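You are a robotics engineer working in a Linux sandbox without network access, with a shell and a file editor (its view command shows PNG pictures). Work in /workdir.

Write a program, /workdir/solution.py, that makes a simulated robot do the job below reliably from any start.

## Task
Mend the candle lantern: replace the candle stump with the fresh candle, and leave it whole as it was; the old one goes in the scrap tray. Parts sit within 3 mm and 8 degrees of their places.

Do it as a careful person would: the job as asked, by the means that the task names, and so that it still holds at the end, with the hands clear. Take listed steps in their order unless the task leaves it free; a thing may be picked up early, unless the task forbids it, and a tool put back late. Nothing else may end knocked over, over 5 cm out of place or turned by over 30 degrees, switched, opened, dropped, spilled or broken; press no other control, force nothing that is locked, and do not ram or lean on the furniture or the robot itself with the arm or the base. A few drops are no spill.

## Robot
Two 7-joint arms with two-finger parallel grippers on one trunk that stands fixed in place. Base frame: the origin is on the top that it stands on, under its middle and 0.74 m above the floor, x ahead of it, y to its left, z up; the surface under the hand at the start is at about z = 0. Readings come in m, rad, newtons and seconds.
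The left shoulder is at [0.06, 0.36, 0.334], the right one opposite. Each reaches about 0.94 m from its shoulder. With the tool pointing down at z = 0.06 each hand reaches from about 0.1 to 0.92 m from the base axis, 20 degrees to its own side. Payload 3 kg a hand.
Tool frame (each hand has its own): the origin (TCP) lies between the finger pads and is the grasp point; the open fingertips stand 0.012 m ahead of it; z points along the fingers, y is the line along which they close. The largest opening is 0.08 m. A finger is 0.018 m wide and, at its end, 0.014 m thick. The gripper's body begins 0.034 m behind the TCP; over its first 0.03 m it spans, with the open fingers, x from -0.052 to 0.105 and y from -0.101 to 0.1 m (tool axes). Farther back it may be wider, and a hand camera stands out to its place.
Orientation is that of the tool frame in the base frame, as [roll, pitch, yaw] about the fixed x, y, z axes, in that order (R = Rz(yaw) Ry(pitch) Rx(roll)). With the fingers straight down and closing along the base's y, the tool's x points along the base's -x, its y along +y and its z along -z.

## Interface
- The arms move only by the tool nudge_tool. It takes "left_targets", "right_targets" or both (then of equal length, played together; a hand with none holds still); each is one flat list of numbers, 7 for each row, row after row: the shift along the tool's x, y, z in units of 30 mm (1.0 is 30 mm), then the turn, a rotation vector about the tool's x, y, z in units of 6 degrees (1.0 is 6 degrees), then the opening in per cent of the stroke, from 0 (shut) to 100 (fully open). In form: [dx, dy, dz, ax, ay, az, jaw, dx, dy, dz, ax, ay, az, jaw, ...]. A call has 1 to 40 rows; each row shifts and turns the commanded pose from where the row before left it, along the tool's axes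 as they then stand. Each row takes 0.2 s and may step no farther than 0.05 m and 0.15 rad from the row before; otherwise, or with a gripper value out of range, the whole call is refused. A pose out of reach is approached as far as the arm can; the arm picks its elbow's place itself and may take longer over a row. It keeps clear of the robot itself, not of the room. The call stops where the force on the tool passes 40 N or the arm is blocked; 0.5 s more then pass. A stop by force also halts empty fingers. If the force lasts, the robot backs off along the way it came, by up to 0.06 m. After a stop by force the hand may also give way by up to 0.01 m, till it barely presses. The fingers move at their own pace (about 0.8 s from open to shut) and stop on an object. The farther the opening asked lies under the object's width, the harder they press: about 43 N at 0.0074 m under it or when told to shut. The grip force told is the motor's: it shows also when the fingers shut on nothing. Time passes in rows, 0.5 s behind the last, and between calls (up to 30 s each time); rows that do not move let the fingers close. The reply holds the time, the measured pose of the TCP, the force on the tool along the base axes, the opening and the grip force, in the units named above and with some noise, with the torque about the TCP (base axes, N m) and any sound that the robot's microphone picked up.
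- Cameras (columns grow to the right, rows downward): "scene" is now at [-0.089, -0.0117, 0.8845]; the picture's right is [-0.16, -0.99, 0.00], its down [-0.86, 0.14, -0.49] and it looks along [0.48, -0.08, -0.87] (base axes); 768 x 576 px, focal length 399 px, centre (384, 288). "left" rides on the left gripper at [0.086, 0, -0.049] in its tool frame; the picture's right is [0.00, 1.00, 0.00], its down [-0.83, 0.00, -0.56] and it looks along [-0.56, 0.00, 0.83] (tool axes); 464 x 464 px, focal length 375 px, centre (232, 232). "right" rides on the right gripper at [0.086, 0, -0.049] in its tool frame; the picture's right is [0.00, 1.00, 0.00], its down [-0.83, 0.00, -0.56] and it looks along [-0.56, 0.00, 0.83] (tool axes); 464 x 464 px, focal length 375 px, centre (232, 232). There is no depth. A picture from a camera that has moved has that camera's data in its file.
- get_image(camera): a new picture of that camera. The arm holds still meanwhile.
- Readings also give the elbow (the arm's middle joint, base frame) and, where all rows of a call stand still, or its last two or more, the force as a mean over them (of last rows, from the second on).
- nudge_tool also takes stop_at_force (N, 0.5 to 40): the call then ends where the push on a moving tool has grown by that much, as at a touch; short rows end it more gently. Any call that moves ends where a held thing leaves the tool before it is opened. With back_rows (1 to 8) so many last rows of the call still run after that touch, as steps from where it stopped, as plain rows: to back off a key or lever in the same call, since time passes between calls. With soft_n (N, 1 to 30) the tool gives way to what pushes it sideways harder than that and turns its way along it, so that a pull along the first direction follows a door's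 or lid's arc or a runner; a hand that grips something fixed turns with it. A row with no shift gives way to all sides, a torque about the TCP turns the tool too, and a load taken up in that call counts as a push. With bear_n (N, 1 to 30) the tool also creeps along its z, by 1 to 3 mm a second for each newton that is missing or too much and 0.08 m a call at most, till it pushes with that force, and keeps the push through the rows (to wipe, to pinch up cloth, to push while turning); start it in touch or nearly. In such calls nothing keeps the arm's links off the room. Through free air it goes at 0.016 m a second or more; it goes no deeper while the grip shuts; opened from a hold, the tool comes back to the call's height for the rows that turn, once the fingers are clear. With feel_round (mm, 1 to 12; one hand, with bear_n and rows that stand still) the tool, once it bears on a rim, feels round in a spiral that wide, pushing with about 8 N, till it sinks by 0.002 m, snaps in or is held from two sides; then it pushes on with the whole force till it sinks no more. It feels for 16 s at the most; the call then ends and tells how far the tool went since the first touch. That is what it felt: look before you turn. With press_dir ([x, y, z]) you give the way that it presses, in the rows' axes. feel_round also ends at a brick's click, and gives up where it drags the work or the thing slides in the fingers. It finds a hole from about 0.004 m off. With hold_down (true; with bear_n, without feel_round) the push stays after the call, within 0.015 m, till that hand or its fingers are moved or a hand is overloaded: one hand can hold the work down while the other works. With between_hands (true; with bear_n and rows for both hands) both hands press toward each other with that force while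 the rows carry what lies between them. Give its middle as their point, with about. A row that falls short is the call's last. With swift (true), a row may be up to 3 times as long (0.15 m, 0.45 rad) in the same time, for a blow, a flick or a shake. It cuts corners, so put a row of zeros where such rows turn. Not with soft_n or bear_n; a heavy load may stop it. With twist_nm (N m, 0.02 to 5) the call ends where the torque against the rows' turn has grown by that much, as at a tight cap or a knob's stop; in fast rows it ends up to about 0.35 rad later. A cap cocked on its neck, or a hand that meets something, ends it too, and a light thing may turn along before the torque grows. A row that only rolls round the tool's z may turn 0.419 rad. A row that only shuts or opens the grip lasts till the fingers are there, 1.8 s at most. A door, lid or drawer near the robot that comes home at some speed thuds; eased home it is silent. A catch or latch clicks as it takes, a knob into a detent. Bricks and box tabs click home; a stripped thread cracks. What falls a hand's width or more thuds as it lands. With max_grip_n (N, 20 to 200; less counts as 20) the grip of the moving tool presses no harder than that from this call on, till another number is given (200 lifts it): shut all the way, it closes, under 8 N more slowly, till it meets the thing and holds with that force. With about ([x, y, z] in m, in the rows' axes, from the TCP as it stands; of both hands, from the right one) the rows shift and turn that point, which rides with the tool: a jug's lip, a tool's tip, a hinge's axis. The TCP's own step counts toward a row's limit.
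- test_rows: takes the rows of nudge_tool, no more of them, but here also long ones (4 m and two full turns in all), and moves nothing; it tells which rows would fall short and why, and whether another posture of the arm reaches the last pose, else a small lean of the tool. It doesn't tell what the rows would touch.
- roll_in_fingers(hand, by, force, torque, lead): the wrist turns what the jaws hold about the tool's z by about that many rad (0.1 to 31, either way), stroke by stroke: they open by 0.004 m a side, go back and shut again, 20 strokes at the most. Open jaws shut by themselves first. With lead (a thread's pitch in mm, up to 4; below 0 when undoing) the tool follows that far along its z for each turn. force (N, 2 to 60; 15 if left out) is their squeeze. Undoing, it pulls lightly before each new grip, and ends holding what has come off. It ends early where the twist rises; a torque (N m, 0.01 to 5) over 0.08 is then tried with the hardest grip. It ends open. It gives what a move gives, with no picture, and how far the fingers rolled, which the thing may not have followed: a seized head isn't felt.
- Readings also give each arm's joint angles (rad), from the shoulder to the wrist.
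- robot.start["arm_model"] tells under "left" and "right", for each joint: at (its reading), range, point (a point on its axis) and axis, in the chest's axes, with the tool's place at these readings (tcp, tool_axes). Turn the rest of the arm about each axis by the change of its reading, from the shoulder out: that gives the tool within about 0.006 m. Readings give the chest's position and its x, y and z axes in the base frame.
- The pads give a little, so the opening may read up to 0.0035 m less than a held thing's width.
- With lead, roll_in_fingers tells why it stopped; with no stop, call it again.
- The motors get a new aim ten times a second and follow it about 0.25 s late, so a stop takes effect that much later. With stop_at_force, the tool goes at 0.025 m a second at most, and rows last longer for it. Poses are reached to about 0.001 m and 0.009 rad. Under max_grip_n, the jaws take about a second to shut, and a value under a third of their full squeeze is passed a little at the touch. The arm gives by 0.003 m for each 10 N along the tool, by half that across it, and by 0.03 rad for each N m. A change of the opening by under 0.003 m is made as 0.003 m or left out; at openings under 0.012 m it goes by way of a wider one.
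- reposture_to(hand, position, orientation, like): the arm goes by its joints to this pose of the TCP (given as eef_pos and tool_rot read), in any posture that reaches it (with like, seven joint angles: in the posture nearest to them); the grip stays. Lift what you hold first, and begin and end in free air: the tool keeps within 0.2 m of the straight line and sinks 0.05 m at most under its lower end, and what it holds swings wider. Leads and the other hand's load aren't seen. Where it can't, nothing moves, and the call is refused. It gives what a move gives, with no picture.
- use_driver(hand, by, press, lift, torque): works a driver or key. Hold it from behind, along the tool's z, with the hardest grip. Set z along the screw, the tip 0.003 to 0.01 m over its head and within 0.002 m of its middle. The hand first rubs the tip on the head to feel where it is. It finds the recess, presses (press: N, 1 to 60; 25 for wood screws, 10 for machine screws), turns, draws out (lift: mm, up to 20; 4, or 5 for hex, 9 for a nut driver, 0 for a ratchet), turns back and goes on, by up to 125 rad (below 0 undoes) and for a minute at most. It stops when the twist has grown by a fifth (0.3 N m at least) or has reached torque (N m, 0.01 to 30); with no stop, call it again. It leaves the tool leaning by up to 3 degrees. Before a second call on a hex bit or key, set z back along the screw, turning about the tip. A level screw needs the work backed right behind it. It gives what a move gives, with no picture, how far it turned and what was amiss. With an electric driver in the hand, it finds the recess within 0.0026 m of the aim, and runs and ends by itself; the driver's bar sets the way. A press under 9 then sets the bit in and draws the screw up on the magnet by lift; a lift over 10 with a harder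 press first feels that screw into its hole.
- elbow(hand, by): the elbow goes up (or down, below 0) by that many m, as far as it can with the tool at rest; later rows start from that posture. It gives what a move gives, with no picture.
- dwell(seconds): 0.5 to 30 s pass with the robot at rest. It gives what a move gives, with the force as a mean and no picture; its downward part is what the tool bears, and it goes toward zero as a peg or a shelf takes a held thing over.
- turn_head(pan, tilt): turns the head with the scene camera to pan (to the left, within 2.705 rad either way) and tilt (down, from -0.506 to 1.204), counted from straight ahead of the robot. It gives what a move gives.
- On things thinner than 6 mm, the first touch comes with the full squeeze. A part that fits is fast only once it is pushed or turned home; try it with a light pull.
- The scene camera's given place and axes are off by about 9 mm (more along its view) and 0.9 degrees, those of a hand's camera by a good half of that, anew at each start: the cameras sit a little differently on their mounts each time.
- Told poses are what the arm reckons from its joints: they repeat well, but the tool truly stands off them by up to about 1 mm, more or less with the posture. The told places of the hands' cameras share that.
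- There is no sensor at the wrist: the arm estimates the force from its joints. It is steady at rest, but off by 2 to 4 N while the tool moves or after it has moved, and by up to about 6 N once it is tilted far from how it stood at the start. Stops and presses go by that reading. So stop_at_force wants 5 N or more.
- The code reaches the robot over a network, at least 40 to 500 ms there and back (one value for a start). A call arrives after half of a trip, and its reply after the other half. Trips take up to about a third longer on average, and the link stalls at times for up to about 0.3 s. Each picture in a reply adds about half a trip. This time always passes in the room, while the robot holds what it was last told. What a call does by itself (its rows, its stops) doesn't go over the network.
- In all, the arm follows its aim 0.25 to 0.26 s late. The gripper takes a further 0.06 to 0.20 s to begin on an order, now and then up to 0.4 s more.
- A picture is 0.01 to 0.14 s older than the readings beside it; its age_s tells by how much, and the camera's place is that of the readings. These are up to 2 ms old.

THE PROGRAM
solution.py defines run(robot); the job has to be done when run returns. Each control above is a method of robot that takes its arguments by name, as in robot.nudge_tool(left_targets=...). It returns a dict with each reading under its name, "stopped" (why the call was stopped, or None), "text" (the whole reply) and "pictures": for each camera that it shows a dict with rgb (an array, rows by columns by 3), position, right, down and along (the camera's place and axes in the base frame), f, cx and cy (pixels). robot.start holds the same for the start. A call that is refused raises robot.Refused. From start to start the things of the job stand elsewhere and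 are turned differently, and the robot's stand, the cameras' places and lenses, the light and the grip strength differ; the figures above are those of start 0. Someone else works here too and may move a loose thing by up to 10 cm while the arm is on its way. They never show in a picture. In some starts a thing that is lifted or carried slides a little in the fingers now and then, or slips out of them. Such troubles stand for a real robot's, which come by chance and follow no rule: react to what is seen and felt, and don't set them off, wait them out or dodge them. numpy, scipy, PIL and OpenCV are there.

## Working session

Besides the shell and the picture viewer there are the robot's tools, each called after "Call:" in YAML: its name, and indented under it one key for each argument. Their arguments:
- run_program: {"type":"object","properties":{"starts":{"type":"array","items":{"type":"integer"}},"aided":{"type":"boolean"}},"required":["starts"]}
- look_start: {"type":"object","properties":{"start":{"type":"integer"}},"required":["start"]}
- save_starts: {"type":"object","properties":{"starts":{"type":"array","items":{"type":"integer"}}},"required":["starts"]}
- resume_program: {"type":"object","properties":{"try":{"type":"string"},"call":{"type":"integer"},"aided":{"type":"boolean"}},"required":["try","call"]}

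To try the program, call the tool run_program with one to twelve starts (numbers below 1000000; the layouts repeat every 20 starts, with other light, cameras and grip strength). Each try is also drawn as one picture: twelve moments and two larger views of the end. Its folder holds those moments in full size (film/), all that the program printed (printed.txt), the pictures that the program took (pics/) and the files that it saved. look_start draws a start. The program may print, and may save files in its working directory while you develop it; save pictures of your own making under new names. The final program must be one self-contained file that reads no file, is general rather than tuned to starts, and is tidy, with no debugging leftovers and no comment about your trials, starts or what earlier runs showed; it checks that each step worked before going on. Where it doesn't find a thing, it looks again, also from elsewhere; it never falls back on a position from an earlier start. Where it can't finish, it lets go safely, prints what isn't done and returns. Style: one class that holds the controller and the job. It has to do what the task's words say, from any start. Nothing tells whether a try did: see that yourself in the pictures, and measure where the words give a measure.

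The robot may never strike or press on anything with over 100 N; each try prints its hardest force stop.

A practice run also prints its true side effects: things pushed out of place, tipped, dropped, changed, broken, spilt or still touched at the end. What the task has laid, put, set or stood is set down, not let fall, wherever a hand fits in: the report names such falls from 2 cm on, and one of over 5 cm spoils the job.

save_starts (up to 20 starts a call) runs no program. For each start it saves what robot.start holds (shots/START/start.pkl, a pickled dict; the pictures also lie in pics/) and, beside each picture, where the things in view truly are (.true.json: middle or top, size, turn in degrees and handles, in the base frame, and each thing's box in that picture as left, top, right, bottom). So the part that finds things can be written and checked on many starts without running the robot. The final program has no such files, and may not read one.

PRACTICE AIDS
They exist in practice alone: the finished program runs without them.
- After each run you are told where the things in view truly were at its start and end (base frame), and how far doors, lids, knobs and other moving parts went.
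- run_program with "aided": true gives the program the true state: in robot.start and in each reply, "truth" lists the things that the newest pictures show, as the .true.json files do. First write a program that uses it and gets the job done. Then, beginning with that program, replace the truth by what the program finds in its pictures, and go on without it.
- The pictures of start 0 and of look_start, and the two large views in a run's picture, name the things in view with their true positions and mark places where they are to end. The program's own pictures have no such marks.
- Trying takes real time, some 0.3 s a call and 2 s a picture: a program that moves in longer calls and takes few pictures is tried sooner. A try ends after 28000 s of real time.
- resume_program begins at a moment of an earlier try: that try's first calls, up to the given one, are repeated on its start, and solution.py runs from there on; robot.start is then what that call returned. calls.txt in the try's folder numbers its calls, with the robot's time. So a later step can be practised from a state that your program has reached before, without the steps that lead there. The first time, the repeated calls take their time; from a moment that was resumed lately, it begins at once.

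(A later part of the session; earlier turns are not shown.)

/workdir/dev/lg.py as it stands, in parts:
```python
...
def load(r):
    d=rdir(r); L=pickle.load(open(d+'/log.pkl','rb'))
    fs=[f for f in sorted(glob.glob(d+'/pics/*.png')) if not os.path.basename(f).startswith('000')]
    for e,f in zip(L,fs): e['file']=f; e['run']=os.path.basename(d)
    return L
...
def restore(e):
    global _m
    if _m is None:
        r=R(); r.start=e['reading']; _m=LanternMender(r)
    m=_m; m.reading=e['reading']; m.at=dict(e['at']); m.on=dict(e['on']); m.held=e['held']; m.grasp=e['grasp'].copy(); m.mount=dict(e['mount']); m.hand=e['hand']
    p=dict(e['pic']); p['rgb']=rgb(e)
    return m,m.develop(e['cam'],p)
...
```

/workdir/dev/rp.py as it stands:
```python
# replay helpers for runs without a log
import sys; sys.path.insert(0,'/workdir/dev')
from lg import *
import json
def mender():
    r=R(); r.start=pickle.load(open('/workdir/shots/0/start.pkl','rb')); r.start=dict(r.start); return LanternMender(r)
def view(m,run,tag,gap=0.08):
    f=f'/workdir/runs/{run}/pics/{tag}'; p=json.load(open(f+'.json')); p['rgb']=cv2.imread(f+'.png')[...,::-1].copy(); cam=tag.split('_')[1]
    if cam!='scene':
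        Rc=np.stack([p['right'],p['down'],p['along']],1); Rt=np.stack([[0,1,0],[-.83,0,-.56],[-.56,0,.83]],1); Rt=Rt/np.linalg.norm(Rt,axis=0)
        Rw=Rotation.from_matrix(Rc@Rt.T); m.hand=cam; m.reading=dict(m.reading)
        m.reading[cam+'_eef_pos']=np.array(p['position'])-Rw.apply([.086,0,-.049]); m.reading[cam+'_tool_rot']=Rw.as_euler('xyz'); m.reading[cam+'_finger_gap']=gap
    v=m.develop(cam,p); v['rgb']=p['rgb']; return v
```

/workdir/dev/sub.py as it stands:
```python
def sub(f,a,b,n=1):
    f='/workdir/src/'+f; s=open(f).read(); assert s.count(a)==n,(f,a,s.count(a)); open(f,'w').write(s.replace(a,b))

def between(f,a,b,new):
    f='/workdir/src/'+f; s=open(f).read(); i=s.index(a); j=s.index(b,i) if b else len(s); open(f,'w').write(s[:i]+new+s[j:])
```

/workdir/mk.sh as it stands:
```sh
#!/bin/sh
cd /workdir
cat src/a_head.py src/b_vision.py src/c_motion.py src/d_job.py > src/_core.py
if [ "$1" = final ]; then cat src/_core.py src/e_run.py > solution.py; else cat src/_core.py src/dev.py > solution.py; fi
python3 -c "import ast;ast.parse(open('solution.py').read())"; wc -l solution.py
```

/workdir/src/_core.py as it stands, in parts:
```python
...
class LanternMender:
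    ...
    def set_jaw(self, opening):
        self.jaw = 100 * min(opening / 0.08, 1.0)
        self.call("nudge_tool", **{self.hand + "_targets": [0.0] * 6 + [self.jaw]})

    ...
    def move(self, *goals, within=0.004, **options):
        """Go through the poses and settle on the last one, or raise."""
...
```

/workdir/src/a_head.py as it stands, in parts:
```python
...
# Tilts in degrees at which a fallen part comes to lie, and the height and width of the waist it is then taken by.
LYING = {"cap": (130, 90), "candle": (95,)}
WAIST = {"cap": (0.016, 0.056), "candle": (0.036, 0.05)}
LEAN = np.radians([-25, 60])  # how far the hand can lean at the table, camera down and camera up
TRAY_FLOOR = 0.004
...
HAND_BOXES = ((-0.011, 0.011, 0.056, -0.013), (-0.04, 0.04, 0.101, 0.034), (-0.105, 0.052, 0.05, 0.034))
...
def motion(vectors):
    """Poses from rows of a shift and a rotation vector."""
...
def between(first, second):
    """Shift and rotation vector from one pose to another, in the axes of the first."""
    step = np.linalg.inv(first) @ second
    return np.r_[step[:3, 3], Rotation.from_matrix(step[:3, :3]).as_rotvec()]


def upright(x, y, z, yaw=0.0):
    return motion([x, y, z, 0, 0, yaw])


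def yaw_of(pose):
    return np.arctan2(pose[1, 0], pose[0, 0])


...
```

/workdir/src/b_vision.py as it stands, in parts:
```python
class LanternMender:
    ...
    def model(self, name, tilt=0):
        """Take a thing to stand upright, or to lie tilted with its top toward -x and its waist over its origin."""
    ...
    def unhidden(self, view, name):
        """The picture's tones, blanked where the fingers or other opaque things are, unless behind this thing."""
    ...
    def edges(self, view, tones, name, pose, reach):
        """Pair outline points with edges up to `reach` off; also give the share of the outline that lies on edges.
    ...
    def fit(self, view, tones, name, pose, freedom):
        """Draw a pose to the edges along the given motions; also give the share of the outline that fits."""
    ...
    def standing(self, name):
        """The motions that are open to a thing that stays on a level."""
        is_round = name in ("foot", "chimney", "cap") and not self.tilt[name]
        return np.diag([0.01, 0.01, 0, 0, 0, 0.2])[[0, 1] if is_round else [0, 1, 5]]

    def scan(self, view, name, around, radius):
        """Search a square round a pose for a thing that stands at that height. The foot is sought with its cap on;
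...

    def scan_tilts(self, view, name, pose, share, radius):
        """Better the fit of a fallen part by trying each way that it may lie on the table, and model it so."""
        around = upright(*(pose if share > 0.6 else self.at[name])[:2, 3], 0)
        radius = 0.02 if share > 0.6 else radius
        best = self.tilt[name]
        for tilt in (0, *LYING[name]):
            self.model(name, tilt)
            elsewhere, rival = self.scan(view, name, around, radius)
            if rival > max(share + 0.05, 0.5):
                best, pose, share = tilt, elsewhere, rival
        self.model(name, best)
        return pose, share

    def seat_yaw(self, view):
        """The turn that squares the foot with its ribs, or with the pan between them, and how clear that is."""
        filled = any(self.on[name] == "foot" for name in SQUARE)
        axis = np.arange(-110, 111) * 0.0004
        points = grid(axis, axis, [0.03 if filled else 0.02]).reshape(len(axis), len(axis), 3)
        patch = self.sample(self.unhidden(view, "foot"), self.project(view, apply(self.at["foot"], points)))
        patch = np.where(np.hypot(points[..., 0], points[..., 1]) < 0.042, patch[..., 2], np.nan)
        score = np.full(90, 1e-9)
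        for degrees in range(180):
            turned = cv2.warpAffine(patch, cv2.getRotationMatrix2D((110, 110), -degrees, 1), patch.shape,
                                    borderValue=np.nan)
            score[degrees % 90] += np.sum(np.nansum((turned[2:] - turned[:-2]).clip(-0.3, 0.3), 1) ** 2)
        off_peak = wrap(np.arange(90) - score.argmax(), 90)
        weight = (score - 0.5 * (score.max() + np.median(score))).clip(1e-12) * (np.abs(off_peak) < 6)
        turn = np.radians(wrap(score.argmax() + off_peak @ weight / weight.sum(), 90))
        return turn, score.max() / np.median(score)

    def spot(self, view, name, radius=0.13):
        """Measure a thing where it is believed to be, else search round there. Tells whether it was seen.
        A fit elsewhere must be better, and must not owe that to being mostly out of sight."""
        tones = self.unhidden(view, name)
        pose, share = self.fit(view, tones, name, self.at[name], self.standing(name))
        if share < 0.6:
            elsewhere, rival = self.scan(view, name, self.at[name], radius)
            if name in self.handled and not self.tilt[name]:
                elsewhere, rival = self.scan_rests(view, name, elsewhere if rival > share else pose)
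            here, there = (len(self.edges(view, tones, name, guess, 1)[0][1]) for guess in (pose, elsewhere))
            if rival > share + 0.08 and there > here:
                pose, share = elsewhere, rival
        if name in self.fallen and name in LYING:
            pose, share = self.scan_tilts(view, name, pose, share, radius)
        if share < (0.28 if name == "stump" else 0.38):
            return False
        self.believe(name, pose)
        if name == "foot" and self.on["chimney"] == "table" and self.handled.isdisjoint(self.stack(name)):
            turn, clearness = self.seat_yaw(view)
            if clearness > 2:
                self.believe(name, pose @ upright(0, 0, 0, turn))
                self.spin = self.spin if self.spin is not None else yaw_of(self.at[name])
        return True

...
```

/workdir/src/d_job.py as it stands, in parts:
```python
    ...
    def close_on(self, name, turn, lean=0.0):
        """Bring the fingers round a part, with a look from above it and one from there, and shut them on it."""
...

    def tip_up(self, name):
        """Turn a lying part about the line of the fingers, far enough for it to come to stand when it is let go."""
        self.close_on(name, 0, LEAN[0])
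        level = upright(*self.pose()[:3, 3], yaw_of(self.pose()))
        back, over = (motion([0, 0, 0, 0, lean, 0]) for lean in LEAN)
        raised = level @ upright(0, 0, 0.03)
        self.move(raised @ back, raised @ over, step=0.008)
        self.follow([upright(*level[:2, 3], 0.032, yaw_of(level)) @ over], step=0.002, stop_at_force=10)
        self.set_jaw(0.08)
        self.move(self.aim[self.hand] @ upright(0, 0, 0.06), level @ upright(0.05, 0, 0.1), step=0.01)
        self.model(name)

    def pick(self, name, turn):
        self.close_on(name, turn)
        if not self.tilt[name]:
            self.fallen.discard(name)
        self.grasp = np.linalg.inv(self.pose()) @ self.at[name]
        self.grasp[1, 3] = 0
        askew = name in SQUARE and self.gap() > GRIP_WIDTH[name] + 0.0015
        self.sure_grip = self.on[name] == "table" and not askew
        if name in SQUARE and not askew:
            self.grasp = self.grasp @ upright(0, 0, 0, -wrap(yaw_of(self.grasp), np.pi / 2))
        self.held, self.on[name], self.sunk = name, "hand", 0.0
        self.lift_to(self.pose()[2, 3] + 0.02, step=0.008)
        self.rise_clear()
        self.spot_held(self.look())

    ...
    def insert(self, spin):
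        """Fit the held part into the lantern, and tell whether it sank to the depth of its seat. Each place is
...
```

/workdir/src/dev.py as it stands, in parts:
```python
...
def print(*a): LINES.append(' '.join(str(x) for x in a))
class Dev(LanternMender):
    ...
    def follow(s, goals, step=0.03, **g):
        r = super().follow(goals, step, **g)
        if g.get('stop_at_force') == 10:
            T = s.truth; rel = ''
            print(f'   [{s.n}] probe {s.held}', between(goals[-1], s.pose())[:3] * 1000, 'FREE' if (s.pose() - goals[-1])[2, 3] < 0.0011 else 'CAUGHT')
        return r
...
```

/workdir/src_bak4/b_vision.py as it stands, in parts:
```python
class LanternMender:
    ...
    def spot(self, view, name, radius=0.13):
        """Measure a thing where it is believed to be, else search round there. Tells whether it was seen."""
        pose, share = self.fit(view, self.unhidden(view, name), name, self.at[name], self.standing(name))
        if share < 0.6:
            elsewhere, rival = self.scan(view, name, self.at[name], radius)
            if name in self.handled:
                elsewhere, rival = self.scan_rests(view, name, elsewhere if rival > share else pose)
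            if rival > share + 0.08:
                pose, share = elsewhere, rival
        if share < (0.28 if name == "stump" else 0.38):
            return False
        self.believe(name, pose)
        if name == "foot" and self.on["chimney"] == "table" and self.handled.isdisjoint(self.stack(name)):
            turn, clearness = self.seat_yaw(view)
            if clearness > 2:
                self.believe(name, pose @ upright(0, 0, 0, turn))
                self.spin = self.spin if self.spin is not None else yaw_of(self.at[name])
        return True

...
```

```bash
cd /workdir && python3 - <<'E'
import sys; sys.path.insert(0,'dev')
from sub import sub, between
sub('a_head.py','"cap": (130, 90)','"cap": (130, 48)')
sub('a_head.py','LEAN = np.radians([-25, 60])  # how far','LEAN = np.array([-28, 70])  # degrees by which')
between('b_vision.py','    def scan_tilts','    def seat_yaw','''    def support(self, view, name, pose):
        """How many points of a thing's outline lie right on edges."""
        return len(self.edges(view, self.unhidden(view, name), name, pose, 1)[0][1])

    def scan_tilts(self, view, name, pose, share, radius):
        """Better the fit of a fallen part by trying each way that it may lie on the table, and model it so."""
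        around, radius = (pose, 0.02) if share > 0.6 else (self.at[name], radius)
        fits = [(1.06 * share * self.support(view, name, pose), self.tilt[name], pose, share)]
        for tilt in (0, *LYING[name]):
            self.model(name, tilt)
            elsewhere, rival = self.scan(view, name, upright(*around[:2, 3], 0), radius)
            if rival > 0.5:
                fits.append((rival * self.support(view, name, elsewhere), tilt, elsewhere, rival))
        _, tilt, pose, share = max(fits, key=lambda fit: fit[0])
        self.model(name, tilt)
        return pose, share

''')
sub('b_vision.py','''            here, there = (len(self.edges(view, tones, name, guess, 1)[0][1]) for guess in (pose, elsewhere))
            if rival > share + 0.08 and there > here:
''','''            if rival > share + 0.08 and self.support(view, name, elsewhere) > self.support(view, name, pose):
''')
sub('b_vision.py','''        tones = self.unhidden(view, name)
        pose, share = self.fit(view, tones, name, self.at[name], self.standing(name))
''','''        pose, share = self.fit(view, self.unhidden(view, name), name, self.at[name], self.standing(name))
''')
between('d_job.py','    def tip_up','    def pick(','''    def tip_up(self, name):
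        """Turn a lying part about the line of the fingers, far enough for it to come to stand when it is let go."""
        back, over = np.radians(LEAN * min(1, (self.tilt[name] - 15) / np.ptp(LEAN)))
        self.close_on(name, 0, back)
        base = upright(*self.pose()[:2, 3], 0, yaw_of(self.pose()))
        _, front, _, underside = HAND_BOXES[-1]
        lowest = max(front * np.sin(over) - underside * np.cos(over), 0.015) + 0.003
        self.move(*(base @ motion([0, 0, 0.06, 0, lean, 0]) for lean in (back, over)), step=0.008)
        self.follow([base @ motion([0, 0, lowest, 0, over, 0])], step=0.002, stop_at_force=8)
        self.set_jaw(0.08)
        self.move(self.aim[self.hand] @ upright(0, 0, 0.06), base @ upright(0.05, 0, 0.13), step=0.01)
        self.model(name)

''')
E
./mk.sh > /dev/null; cat > dev/lie2.py <<'E'
import sys; sys.path.insert(0,'/workdir/dev')
from rp import *
from multiprocessing import Pool
import collections
def cases():
    out=[]; rng=np.random.default_rng(0)
    for d in sorted(sum((glob.glob(f'/workdir/runs/{r}_start*') for r in sys.argv[2:]),[])):
        if not os.path.exists(d+'/log.pkl'): continue
        L=load(d); seen=collections.Counter()
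        for i,e in enumerate(L):
            for n in ('cap','candle'):
                t=e['truth'].get(n)
                if not t or 'centre' not in t or e['held'] or e['cam']=='scene' or e['where'][0]=='calibrate': continue
                if np.linalg.norm(np.array(t['centre'][:2])-e['reading'][e['cam']+'_eef_pos'][:2])>0.075 or t['centre'][2]<0: continue
                if n=='candle' and e['on']['chimney']=='foot' and t['centre'][2]>0.04: continue
                key=(n,round(t['tilt']/10),round(t['centre'][2],2),round(e['reading'][e['cam']+'_eef_pos'][2],1),round(t['centre'][0]*20)); seen[key]+=1
                if seen[key]==1 and (t['tilt']>40 or rng.random()<float(sys.argv[1])): out.append((d,i,n))
    return out
def one(c):
    d,i,n=c; e=load(d)[i]; m,v=restore(e); t=e['truth'][n]; m.handled={n,'cap','chimney'}; m.fallen={n}; tc=np.array(t['centre']); m.model('cap'); m.model('candle')
    if t['tilt']>40: m.on[n]='table'; m.at[n]=upright(tc[0]+.01,tc[1]-.01,0)
    ok=m.spot(v,n); k=m.tilt[n]; off=np.linalg.norm(m.at[n][:2,3]-tc[:2]); want=min((0,*LYING[n]),key=lambda x:abs(x-t['tilt']))
    return (n,want,k if ok else None), f"{d[-8:]} {e['n']} {n} t{t['tilt']} zc {tc[2]} z{m.pose()[2,3]:.2f} -> {ok} {k} off {off*1000:.0f}"
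if __name__=='__main__':
    c=collections.Counter(); C=cases(); print(len(C),flush=True)
    with Pool(2) as P:
        for k,r in P.imap(one,C):
            c[k]+=1
            if k[1]!=k[2]: print(r,flush=True)
    print(c)
E
export OMP_NUM_THREADS=1; timeout 570 python3 dev/lie2.py 0.0 033 032 021 022
```

```text
40
start200 153 cap t48 zc 0.033 z0.32 -> True 130 off 7
start200 156 cap t48 zc 0.033 z0.10 -> True 130 off 8
start200 159 cap t48 zc 0.033 z0.03 -> True 130 off 8
start204 73 cap t129 zc 0.021 z0.32 -> True 0 off 3
start204 80 cap t129 zc 0.021 z0.03 -> True 48 off 8
start208 52 cap t130 zc 0.021 z0.10 -> True 48 off 8
start208 56 cap t130 zc 0.021 z0.32 -> True 0 off 5
start208 62 cap t130 zc 0.021 z0.03 -> True 48 off 8
start208 92 cap t48 zc 0.033 z0.32 -> True 0 off 11
Counter({('cap', 130, 130): 24, ('candle', 95, 95): 5, ('cap', 48, 130): 3, ('cap', 130, 48): 3, ('cap', 130, 0): 2, ('cap', 48, 48): 2, ('cap', 48, 0): 1})
```

```bash
cd /workdir && export OMP_NUM_THREADS=1; timeout 570 python3 dev/lie2.py 0.35 023 024 027
```

```text
79
Counter({('cap', 0, 0): 42, ('candle', 0, 0): 37})
```

```bash
cd /workdir && ls && wc -l src/*.py && cat mk.sh mkc2.sh && cat src/a_head.py src/b_vision.py
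```

```text
dev
final_v1.py
final_v2.py
final_v3.py
mk.sh
mkc.sh
mkc2.sh
mkx.sh
pics
runs
shots
solution.py
src
src_bak1
src_bak2
src_bak3
src_bak4
src_bak5
start0
  1138 src/_core.py
   108 src/a_head.py
   333 src/b_vision.py
   210 src/c_motion.py
    25 src/chaos.py
    35 src/chaos2.py
   487 src/d_job.py
    85 src/dev.py
     2 src/e_run.py
    29 src/x1.py
    23 src/x2.py
  2475 total
#!/bin/sh
cd /workdir
cat src/a_head.py src/b_vision.py src/c_motion.py src/d_job.py > src/_core.py
if [ "$1" = final ]; then cat src/_core.py src/e_run.py > solution.py; else cat src/_core.py src/dev.py > solution.py; fi
python3 -c "import ast;ast.parse(open('solution.py').read())"; wc -l solution.py
#!/bin/sh
cd /workdir; ./mk.sh >/dev/null; (cat solution.py; echo "CHAOS = lambda rng: $1"; echo "STOP = $2"; cat src/chaos2.py) > /tmp/s.py; mv /tmp/s.py solution.py; python3 -c "import ast;ast.parse(open('solution.py').read())"
"""Mend the candle lantern: cap and chimney off, stump to the scrap tray, fresh candle in, all back on.

Things are found by fitting the outlines of their shapes to the pictures. Poses are 4 x 4 matrices in
the base frame. A thing's origin is the middle of its underside. A hand's pose has its origin at the
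TCP, with z up and x the way its camera looks.
"""
import cv2
import numpy as np
from scipy.ndimage import maximum_filter1d, uniform_filter1d
from scipy.optimize import least_squares, linprog
from scipy.spatial import KDTree
from scipy.spatial.transform import Rotation

# Each shape is a list of convex pieces: material, corner radius, and rings of (half width, height)
# or (half length, half width, offset in y, height), all in mm. A piece of no material only takes up room.
ROUND = 1000
PAN = ("brass", 2.7, [(28.9, 0), (29.4, 16.3)])
SHAPES = {
    "foot": [("brass foot", ROUND, [(62.1, 0), (62.1, 11), (57, 16)]),
             ("brass foot", ROUND, [(53.4, 16), (53.4, 24.6)])],
    "chimney": [("glass", ROUND, [(48.5, 0), (48.5, 10), (51.5, 35), (52.2, 55), (50.2, 82), (26.5, 140)]),
                ("glass neck", ROUND, [(26.5, 140), (27.2, 175)])],
    "cap": [("brass", ROUND, [(22, 0), (22, 21)]), ("brass", ROUND, [(29, 8), (29, 11.5)]),
            ("brass", ROUND, [(29, 21), (29, 23), (18, 31), (5, 35)]),
            ("brass", ROUND, [(5, 35), (8, 39), (8, 48), (5, 51.6)])],
    "candle": [PAN, ("wax", 1, [(26.2, 16.3)]), ("wax", 0.5, [(24.8, 17), (24.8, 62.4)])],
    "stump": [("", 3, [(22, 17), (22, 58)]), PAN, ("soot", 1, [(26.2, 16.3)]),
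              ("soot", 3, [(24.8, 17), (24, 33), (21, 48)])],
    "tray": [("steel", 9, [(99.5, 64.5, 0, 0), (100, 65, 0, 25)])],
    "leaflet": [("paper", 1, [(210, 96, 0, 0), (210, 2, 57, 265)])],
    "finger": [("", 1, [(11, 17, 0, -13), (11, 17, 0, 25)])],
    "mast": [("", ROUND, [(35, 0), (20, 60), (20, 500)]), ("", 1, [(15, 30, -40, 0), (15, 30, -40, 60)])],
    "arm base": [("", ROUND, [(80, 0), (80, 500)])],
}
# Rows: yellowness, greenness and brightness, from the logarithms of red, green and blue.
TONES = np.array([[0.5, 0.5, -1], [-1, 1, 0], [1 / 3, 1 / 3, 1 / 3]], np.float32)
CEILING = 0.45  # a fourth tone is the yellowness, cut off this far above its median
# Weights on these tones that make a material stand out from the table by about 1.
CONTRAST = {"brass": (2.5, 0, 0, 0), "brass foot": (0, 0, 0, 3.5), "wax": (0, 5, 0, 0), "soot": (-1, 1.5, -0.8, 0),
            "steel": (-2, 0, -0.4, 0), "paper": (-10, 0, 0, 0), "glass": (-2, 2, -10, 0),
            "glass neck": (-10, 10, -3, 0)}

GRIP_HEIGHT = {"cap": 0.0485, "chimney": 0.157, "stump": 0.032, "candle": 0.038}
GRIP_WIDTH = {"cap": 0.015, "chimney": 0.053, "stump": 0.048, "candle": 0.050}
SEAT_HEIGHT = {"cap": 0.183, "chimney": 0.016, "stump": 0.016, "candle": 0.016}
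SEAT_DEPTH = {"cap": 0.008, "chimney": 0.0086, "candle": 0.005}
CLEARANCE = {"cap": 0.024, "chimney": 0.034, "stump": 0.036, "candle": 0.036}  # over all that it could slide down
# A seat is felt for along a spiral, scaled along and across the finger pads.
SPIRAL = np.array([(np.cos(2.4 * k), np.sin(2.4 * k)) * np.sqrt([0.18 * k]) for k in range(26)])
SPIRAL_SCALE = {"cap": (0.002, 0.002), "chimney": (0.002, 0.002), "candle": (0.0012, 0.0008)}
SQUARE = ("stump", "candle")
# Tilts in degrees at which a fallen part comes to lie, and the height and width of the waist it is then taken by.
LYING = {"cap": (130, 48), "candle": (95,)}
WAIST = {"cap": (0.016, 0.056), "candle": (0.036, 0.05)}
LEAN = np.array([-28, 70])  # degrees by which the hand can lean at the table, camera down and camera up
TRAY_FLOOR = 0.004
# Heights against the distance from the foot's axis, and against the distance outside the tray's edge.
FOOT_PROFILE = ((0.049, 0.05, 0.0534, 0.0535, 0.057, 0.062, 0.0621), (0.019, 0.0246, 0.0246, 0.016, 0.016, 0.011, 0))
TRAY_PROFILE = ((-0.005, -0.004, 0, 0.0001), (TRAY_FLOOR, 0.025, 0.025, 0))

REACH = (0.30, 0.78)  # from the shoulder's axis, with the fingers down
TWIST = (-2.7, 1.2)  # of the last joint
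CRUISE = 0.32
HIGHEST = 0.49  # for moves across the table
# The hand as boxes that go on upward: x from, x to, half width, underside.
HAND_BOXES = ((-0.011, 0.011, 0.056, -0.013), (-0.04, 0.04, 0.101, 0.034), (-0.105, 0.052, 0.05, 0.034))
SHOULDER = {"left": np.array([0.06, 0.36]), "right": np.array([0.06, -0.36])}
SIDE = {"left": 1, "right": -1}
OTHER = {"left": "right", "right": "left"}
DOWN = np.diag([-1.0, 1.0, -1.0, 1.0])  # between a hand's pose and its tool frame


def motion(vectors):
    """Poses from rows of a shift and a rotation vector."""
    vectors = np.asarray(vectors, float)
    poses = np.zeros(vectors.shape[:-1] + (4, 4))
    poses[..., :3, :3] = Rotation.from_rotvec(vectors[..., 3:]).as_matrix()
    poses[..., :3, 3] = vectors[..., :3]
    poses[..., 3, 3] = 1
    return poses


def between(first, second):
    """Shift and rotation vector from one pose to another, in the axes of the first."""
    step = np.linalg.inv(first) @ second
    return np.r_[step[:3, 3], Rotation.from_matrix(step[:3, :3]).as_rotvec()]


def upright(x, y, z, yaw=0.0):
    return motion([x, y, z, 0, 0, yaw])


def yaw_of(pose):
    return np.arctan2(pose[1, 0], pose[0, 0])


def apply(pose, points):
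    return points @ pose[:3, :3].T + pose[:3, 3]


def wrap(angle, period=2 * np.pi):
    return (angle + period / 2) % period - period / 2


def grid(*axes):
    return np.stack(np.meshgrid(*axes, indexing="ij"), -1).reshape(-1, len(axes))


class LanternMender:
    def __init__(self, robot):
        self.robot = robot
        self.reading = robot.start
        self.pieces, self.clouds, self.tilt, self.grip_height, self.grip_width = {}, {}, {}, {}, {}
        for name in SHAPES:
            self.model(name)
        self.pieces["lantern"] = self.pieces["foot"] + [(material, rings + (0, 0, SEAT_HEIGHT["cap"]))
                                                        for material, rings in self.pieces["cap"]]
        self.mount = {camera: np.eye(4) for camera in ("scene", "left", "right")}
        self.calibrated = set()
        self.disagreements = 0  # calibrations that have failed
        self.hand = "left"
        self.aim = {hand: self.pose(hand) for hand in SIDE}
        self.jaw = 100.0
        self.at = {}  # poses of the things
        self.on = {"cap": "foot", "chimney": "foot", "stump": "foot", "candle": "table"}
        self.held = None
        self.grasp = np.eye(4)  # pose of the held thing in the hand
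        self.sunk = 0.0  # how far it has slid down since it was gripped
        self.sure_grip = False  # whether it was taken squarely, from the table
        self.handled = set()
        self.fallen = set()  # parts that may not be upright
        self.blocked = []  # poses that a hand has failed to reach
        self.spin = None  # the foot's yaw when it was first seen
        self.bare = None

    # ---------------------------------------------------------------- shapes

    @staticmethod
    def rings(corner, sizes):
        """Points round each ring of a piece: rectangles with rounded corners, or circles."""
        angles = np.arange(96) * np.pi / 48
        square = np.c_[np.cos(angles), np.sin(angles)]
        square /= np.abs(square).max(1, keepdims=True)
        rings = []
        for size in sizes:
            *half, offset, z = size if len(size) == 4 else (size[0], size[0], 0, size[1])
            radius = min(corner, *half)
            core = np.clip(square * half, radius - np.array(half), np.array(half) - radius)
            out = square * half - core
            ring = core + radius * out / np.linalg.norm(out, axis=1, keepdims=True)
            rings.append(np.c_[ring + [0, offset], np.full(len(ring), z)])
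        return np.array(rings) / 1000

    def model(self, name, tilt=0):
        """Take a thing to stand upright, or to lie tilted with its top toward -x and its waist over its origin."""
        pieces = [(material, self.rings(corner, rings)) for material, corner, rings in SHAPES[name]]
        height, width = WAIST[name] if tilt else (GRIP_HEIGHT.get(name), GRIP_WIDTH.get(name))
        if tilt:
            turn = motion([0, 0, 0, 0, -np.radians(tilt), 0]) @ upright(0, 0, -height)
            rise = -min(apply(turn, rings)[..., 2].min() for _, rings in pieces)
            pieces = [(material, apply(turn, rings) + (0, 0, rise)) for material, rings in pieces]
            height = rise + 0.003
        self.pieces[name], self.tilt[name], self.grip_height[name], self.grip_width[name] = pieces, tilt, height, width
        self.clouds[name] = self.cloud(name)

    def cloud(self, name):
        """Points all over a thing, about 15 mm apart."""
        points = np.vstack([np.linspace(low, high, int(np.abs(high - low).max() / 0.015) + 2).reshape(-1, 3)
                            for _, rings in self.pieces[name] for low, high in zip(rings, rings[1:])])
        points = points[np.argsort(-points[:, 2])]
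        return points[np.unique(np.round(points[:, :2] / 0.012), axis=0, return_index=True)[1]]

    def stack(self, name):
        """A thing, what it sits on, and all else that sits there."""
        base = self.on[name] if self.on.get(name) in ("foot", "tray") else name
        return [base] + [part for part, under in self.on.items() if under == base]

    def believe(self, name, pose):
        """Take a new pose for a thing; what sits on it goes along."""
        for part, under in self.on.items():
            if under == name and part in self.at:
                self.at[part] = pose @ np.linalg.inv(self.at[name]) @ self.at[part]
        self.at[name] = pose

    def rest(self, name, x, y, yaw):
        """What a loose part comes to lie on at a place, and its pose there: level, or leaning on a rim."""
        foot, tray = self.at["foot"], self.at["tray"]
        if self.tilt[name]:
            return "table", upright(x, y, 0, yaw)
        if np.linalg.norm(foot[:2, 3] - (x, y)) < (0.025 if name == "cap" else 0.005):
            return "foot", upright(x, y, SEAT_HEIGHT[name], yaw)
        edge = min((rings[0] for _, rings in self.pieces[name]), key=lambda ring: ring[0, 2])
        edge = apply(upright(0, 0, 0, yaw), edge)[:, :2]
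        base = np.vstack([scale * edge for scale in np.linspace(0.9 if name == "chimney" else 0.1, 0.94, 10)])
        from_foot = np.linalg.norm(base + (x, y) - foot[:2, 3], axis=1)
        from_tray = (np.abs((base + (x, y) - tray[:2, 3]) @ tray[:2, :2]) - (0.1, 0.065)).max(1)
        ground = np.maximum(np.interp(from_foot, *FOOT_PROFILE), np.interp(from_tray, *TRAY_PROFILE))
        if ground.max() <= TRAY_FLOOR:
            return "tray" if from_tray.max() < 0 else "table", upright(x, y, ground.max(), yaw)
        z, along_x, along_y = linprog([1, 0, 0], -np.c_[np.ones(len(base)), base], -ground,
                                      bounds=[(0, 1), (-0.55, 0.55), (-0.55, 0.55)]).x
        return "rim", motion([x, y, z, np.arctan(along_y), -np.arctan(along_x), 0]) @ upright(0, 0, 0, yaw)

    def settle(self, name):
        """Take a part that is out of the fingers to rest on what is under it; a lean that was seen is kept."""
        self.on[name], pose = self.rest(name, *self.at[name][:2, 3], yaw_of(self.at[name]))
        if self.on[name] != "rim" or self.at[name][2, 2] > 0.99:
            self.at[name] = pose

    # ---------------------------------------------------------------- pictures

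    def look(self, camera=None):
        camera = camera or self.hand
        return self.develop(camera, self.call("get_image", camera=camera)["pictures"][camera])

    def develop(self, camera, picture):
        pose = np.eye(4)
        pose[:3] = np.stack([picture[key] for key in ("right", "down", "along", "position")], 1)
        light = np.log(cv2.GaussianBlur(picture["rgb"].astype(np.float32), (0, 0), 0.7) + 8)
        fingers = [self.pose() @ upright(0, side * (self.gap() / 2 + 0.016), 0)
                   for side in (-1, 1) if camera != "scene"]
        tones = light @ TONES.T
        tones = np.dstack([tones, np.minimum(tones[..., 0], np.median(tones[..., 0]) + CEILING)])
        return {"camera": camera, "pose": pose, "f": picture["f"], "tones": tones,
                "centre": np.array([picture["cx"], picture["cy"]]) - 0.5, "fingers": fingers}

    def project(self, view, points, mount=None):
        eye = view["pose"] @ (self.mount[view["camera"]] if mount is None else mount)
        seen = (points - eye[:3, 3]) @ eye[:3, :3]
        return view["centre"] + view["f"] * seen[..., :2] / np.maximum(seen[..., 2:], 0.02)

    @staticmethod
    def sample(image, pixels):
        pixels = pixels.astype(np.float32)
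        return cv2.remap(image, pixels[..., 0], pixels[..., 1], cv2.INTER_LINEAR, borderValue=(np.nan,) * 4)

    def unhidden(self, view, name):
        """The picture's tones, blanked where the fingers or other opaque things are, unless behind this thing."""
        eye = view["pose"][:3, 3]
        ignored = ["chimney"] + self.stack(name) * (name != "chimney")
        ignored += ["foot", "tray"] * (name in SQUARE and name in self.handled)
        things = [(other, self.at[other]) for other in self.at if other in (name, self.held) or other not in ignored]
        things.sort(key=lambda thing: (thing[0] == self.held, -np.linalg.norm(thing[1][:3, 3] - eye)))
        hidden = np.zeros(view["tones"].shape[:2], np.uint8)
        for other, pose in things + [("finger", pose) for pose in view["fingers"]]:
            for _, rings in self.pieces[other] * (other != "chimney" or name != "chimney"):
                hull = cv2.convexHull(self.project(view, apply(pose, rings.reshape(-1, 3))).astype(np.int32))
                cv2.fillConvexPoly(hidden, hull, int(other != name))
                cv2.polylines(hidden, [hull], True, int(other != name), 25 if other == name else 5)
        tones = view["tones"].copy()
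        tones[hidden > 0] = np.nan
        return tones

    def outline(self, view, name, pose, spacing):
        """Points of a thing's outlines in its own frame, their outward normals and their contrasts."""
        hulls = []
        for material, rings in self.pieces[name]:
            vertices = rings.reshape(-1, 3)
            pixels = self.project(view, apply(pose, vertices))
            order = cv2.convexHull(pixels.astype(np.float32), returnPoints=False)[:, 0]
            order = np.r_[order, order[0]]
            sides = np.diff(pixels[order], axis=0)
            lengths = np.hypot(*sides.T) + 1e-9
            normals = sides[:, ::-1] * [1, -1] / lengths[:, None]
            hulls.append((material, vertices[order], np.r_[0, np.cumsum(lengths)], normals,
                          (pixels[order[1:]] * normals).sum(1)))
        found = []
        for index, (material, corners, run, normals, _) in enumerate(hulls):
            if not material:
                continue
            marks = np.linspace(0, run[-1], min(int(run[-1] / spacing) + 4, 500), endpoint=False)
            points = np.stack([np.interp(marks, run, axis) for axis in corners.T], 1)
            pixels = self.project(view, apply(pose, points))
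            keep = np.ones(len(marks), bool)
            for other, (other_material, _, _, other_normals, limits) in enumerate(hulls):
                if other > index or (other < index and other_material[:5] == material[:5]):
                    keep &= (pixels @ other_normals.T - limits).max(1) > 0
            found.append(np.c_[points, normals[np.searchsorted(run, marks, "right") - 1],
                               np.tile(CONTRAST[material], (len(marks), 1))][keep])
        return np.split(np.vstack(found), [3, 5], axis=1)

    def edges(self, view, tones, name, pose, reach):
        """Pair outline points with edges up to `reach` off; also give the share of the outline that lies on edges.
        The unit is a pixel, or more from close up. An edge counts for less if another lies just outside it."""
        points, normals, contrast = self.outline(view, name, pose, 3)
        placed = apply(pose, points)
        pixels = self.project(view, placed)
        unit = np.clip(0.18 / np.linalg.norm(placed - view["pose"][:3, 3], axis=1, keepdims=True), 1, 3)
        offsets = np.arange(-reach - 2, reach + 6.1, 0.5)
        across = self.sample(tones, pixels[:, None] + offsets[:, None] * (unit * normals)[:, None])
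        cue = (across * contrast[:, None]).sum(2)
        slope, offsets = cue[:, :-4] - cue[:, 4:], offsets[2:-10]
        in_sight = np.isfinite(slope[:, np.abs(offsets).argmin()])
        slope = uniform_filter1d(np.nan_to_num(slope).clip(-2, 2), 3, axis=0).clip(0)
        strength = np.minimum(slope, 0.4 + 0.2 * slope)
        merit = strength[:, :-8] - 0.6 * np.maximum(strength[:, 6:-2], strength[:, 8:])
        peak = (merit * np.exp(-0.5 * (offsets / (1.5 * reach)) ** 2)).argmax(1)
        near = slope[:, :-8] ** 2 * (np.abs(offsets - offsets[peak, None]) <= 1.5) + 1e-12
        offset = near @ offsets / near.sum(1)
        good = in_sight & (merit[np.arange(len(peak)), peak] > 0.15)
        found = pixels + offset[:, None] * unit * normals
        share = np.sum(good & (np.abs(offset) < 1.5)) / (in_sight.sum() + 10)
        return (view, points[good], (normals / unit)[good], found[good]), share

    def misfit(self, match, pose, mount=None):
        """How far the outline points lie from their edges, with large distances played down."""
        view, points, normals, found = match
        miss = ((self.project(view, apply(pose, points), mount) - found) * normals).sum(1)
        return miss / (1 + 2 * miss ** 2) ** 0.3

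    def fit(self, view, tones, name, pose, freedom):
        """Draw a pose to the edges along the given motions; also give the share of the outline that fits."""
        x = np.zeros(len(freedom))
        for reach in (8, 5, 3, 3):
            match, _ = self.edges(view, tones, name, pose @ motion(x @ freedom), reach)
            x = least_squares(lambda x: np.r_[self.misfit(match, pose @ motion(x @ freedom)), x], x, max_nfev=12).x
        pose = pose @ motion(x @ freedom)
        return pose, self.edges(view, tones, name, pose, 3)[1]

    def search(self, view, tones, name, anchors, shifts, freedom):
        """The best fit among the anchor poses, each shifted in all the given ways."""
        leads = []
        for anchor in anchors:
            points, normals, contrast = self.outline(view, name, anchor, 5)
            pick = slice(None, None, len(points) // 100 + 1)
            pixels = self.project(view, apply(anchor, points[pick]) + shifts[:, None])
            width = np.clip(np.median(np.linalg.norm(pixels[1] - pixels[0], axis=1)), 2, 8) * normals[pick]
            step = self.sample(tones, pixels - width) - self.sample(tones, pixels + width)
            step = (step * contrast[pick]).sum(2).clip(-0.3, 0.7)
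            score = np.nansum(step, 1) / (np.isfinite(step).sum(1) + 0.3 * step.shape[1])
            if "leaflet" in self.at:  # nothing stands where the leaflet does
                places = apply(np.linalg.inv(self.at["leaflet"]), anchor[:3, 3] + shifts)
                score[(np.abs(places[:, :2]) < (0.21, 0.1)).all(1)] = -1
            leads.append((score.max(), upright(*shifts[score.argmax()]) @ anchor))
        leads.sort(key=lambda lead: -lead[0])
        return max((self.fit(view, tones, name, pose, freedom) for _, pose in leads[:4]), key=lambda fit: fit[1])

    def standing(self, name):
        """The motions that are open to a thing that stays on a level."""
        is_round = name in ("foot", "chimney", "cap") and not self.tilt[name]
        return np.diag([0.01, 0.01, 0, 0, 0, 0.2])[[0, 1] if is_round else [0, 1, 5]]

    def scan(self, view, name, around, radius):
        """Search a square round a pose for a thing that stands at that height. The foot is sought with its cap on;
        from close above, where the two look alike, the cap is sought first, since it is seen whole."""
        turns = {"stump": np.arange(-45, 45, 11.25), "candle": np.arange(-45, 45, 11.25),
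                 "tray": np.arange(-90, 90, 12), "leaflet": np.arange(-42, 43, 7)}.get(name, [0])
        turns = np.arange(0, 360, 15) if self.tilt[name] else turns
        shape, shares = "lantern" if name == self.on["cap"] == "foot" else name, []
        if shape == "lantern" and view["camera"] != "scene":
            cap, share = self.scan(view, "cap", around @ upright(0, 0, SEAT_HEIGHT["cap"]), radius)
            shape, shares, around, radius = name, [share], cap @ upright(0, 0, -SEAT_HEIGHT["cap"]), 0
        tile = np.arange(-8, 9) * np.clip(np.linalg.norm((view["pose"] - around)[:3, 3]) * 0.008, 0.002, 0.005)
        count = int(np.ceil(radius / np.ptp(tile) - 0.5))
        tiles = np.arange(-count, count + 1) * np.ptp(tile)
        anchors = [upright(x, y, 0) @ around @ upright(0, 0, 0, yaw)
                   for x, y, yaw in grid(tiles, tiles, np.radians(turns))]
        tones, shifts = self.unhidden(view, name), grid(tile, tile, [0])
        pose, share = self.search(view, tones, shape, anchors, shifts, self.standing(name))
        return pose, np.mean([share, *shares])

    def scan_rests(self, view, name, around):
        """Search near a pose for a part that may have come down on a rim."""
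        near, tile = np.arange(-4, 5) * 0.008, np.arange(-2, 3) * 0.002
        turns = np.radians(np.arange(-45, 45, 11.25)) if name in SQUARE else [0]
        anchors = [self.rest(name, *place)[1] for place in grid(near, near, turns) + [*around[:2, 3], yaw_of(around)]]
        return self.search(view, self.unhidden(view, name), name, anchors, grid(tile, tile, [0]), self.standing(name))

    def support(self, view, name, pose):
        """How many points of a thing's outline lie right on edges."""
        return len(self.edges(view, self.unhidden(view, name), name, pose, 1)[0][1])

    def scan_tilts(self, view, name, pose, share, radius):
        """Better the fit of a fallen part by trying each way that it may lie on the table, and model it so."""
        around, radius = (pose, 0.02) if share > 0.6 else (self.at[name], radius)
        fits = [(1.06 * share * self.support(view, name, pose), self.tilt[name], pose, share)]
        for tilt in (0, *LYING[name]):
            self.model(name, tilt)
            elsewhere, rival = self.scan(view, name, upright(*around[:2, 3], 0), radius)
            if rival > 0.5:
                fits.append((rival * self.support(view, name, elsewhere), tilt, elsewhere, rival))
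        _, tilt, pose, share = max(fits, key=lambda fit: fit[0])
        self.model(name, tilt)
        return pose, share

    def seat_yaw(self, view):
        """The turn that squares the foot with its ribs, or with the pan between them, and how clear that is."""
        filled = any(self.on[name] == "foot" for name in SQUARE)
        axis = np.arange(-110, 111) * 0.0004
        points = grid(axis, axis, [0.03 if filled else 0.02]).reshape(len(axis), len(axis), 3)
        patch = self.sample(self.unhidden(view, "foot"), self.project(view, apply(self.at["foot"], points)))
        patch = np.where(np.hypot(points[..., 0], points[..., 1]) < 0.042, patch[..., 2], np.nan)
        score = np.full(90, 1e-9)
        for degrees in range(180):
            turned = cv2.warpAffine(patch, cv2.getRotationMatrix2D((110, 110), -degrees, 1), patch.shape,
                                    borderValue=np.nan)
            score[degrees % 90] += np.sum(np.nansum((turned[2:] - turned[:-2]).clip(-0.3, 0.3), 1) ** 2)
        off_peak = wrap(np.arange(90) - score.argmax(), 90)
        weight = (score - 0.5 * (score.max() + np.median(score))).clip(1e-12) * (np.abs(off_peak) < 6)
        turn = np.radians(wrap(score.argmax() + off_peak @ weight / weight.sum(), 90))
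        return turn, score.max() / np.median(score)

    def spot(self, view, name, radius=0.13):
        """Measure a thing where it is believed to be, else search round there. Tells whether it was seen.
        A fit elsewhere must be better, and must not owe that to being mostly out of sight."""
        pose, share = self.fit(view, self.unhidden(view, name), name, self.at[name], self.standing(name))
        if share < 0.6:
            elsewhere, rival = self.scan(view, name, self.at[name], radius)
            if name in self.handled and not self.tilt[name]:
                elsewhere, rival = self.scan_rests(view, name, elsewhere if rival > share else pose)
            if rival > share + 0.08 and self.support(view, name, elsewhere) > self.support(view, name, pose):
                pose, share = elsewhere, rival
        if name in self.fallen and name in LYING:
            pose, share = self.scan_tilts(view, name, pose, share, radius)
        if share < (0.28 if name == "stump" else 0.38):
            return False
        self.believe(name, pose)
        if name == "foot" and self.on["chimney"] == "table" and self.handled.isdisjoint(self.stack(name)):
            turn, clearness = self.seat_yaw(view)
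            if clearness > 2:
                self.believe(name, pose @ upright(0, 0, 0, turn))
                self.spin = self.spin if self.spin is not None else yaw_of(self.at[name])
        return True

    def spot_held(self, view):
        """Measure whether the held thing has slid down, and how far a square one lies to one side."""
        name, believed = self.held, self.at[self.held]
        freedom = np.array([[*0.003 * self.grasp[1, :3], 0, 0, 0], [0, 0, 0.002, 0, 0, 0]])
        tones, shifts = self.unhidden(view, name), grid([0], [0], np.linspace(-0.003, 0.003, 5))
        pose, share = self.fit(view, tones, name, believed, freedom)
        anchors = [upright(0, 0, self.sunk - sunk) @ believed for sunk in np.arange(0, 0.032, 0.006)]
        elsewhere, rival = self.search(view, tones, name, anchors, shifts, freedom)
        if rival > share + 0.15:
            pose, share = elsewhere, rival
        if share > 0.4:
            _, aside, rise = (np.linalg.solve(self.pose(), pose) - self.grasp)[:3, 3]
            sunk = self.sunk - rise
            sunk *= sunk > (0.009 if name == "chimney" else 0.004)
            self.grasp = upright(0, aside * (name in SQUARE), self.sunk - sunk) @ self.grasp
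            self.sunk, self.at[name] = sunk, self.pose() @ self.grasp
```

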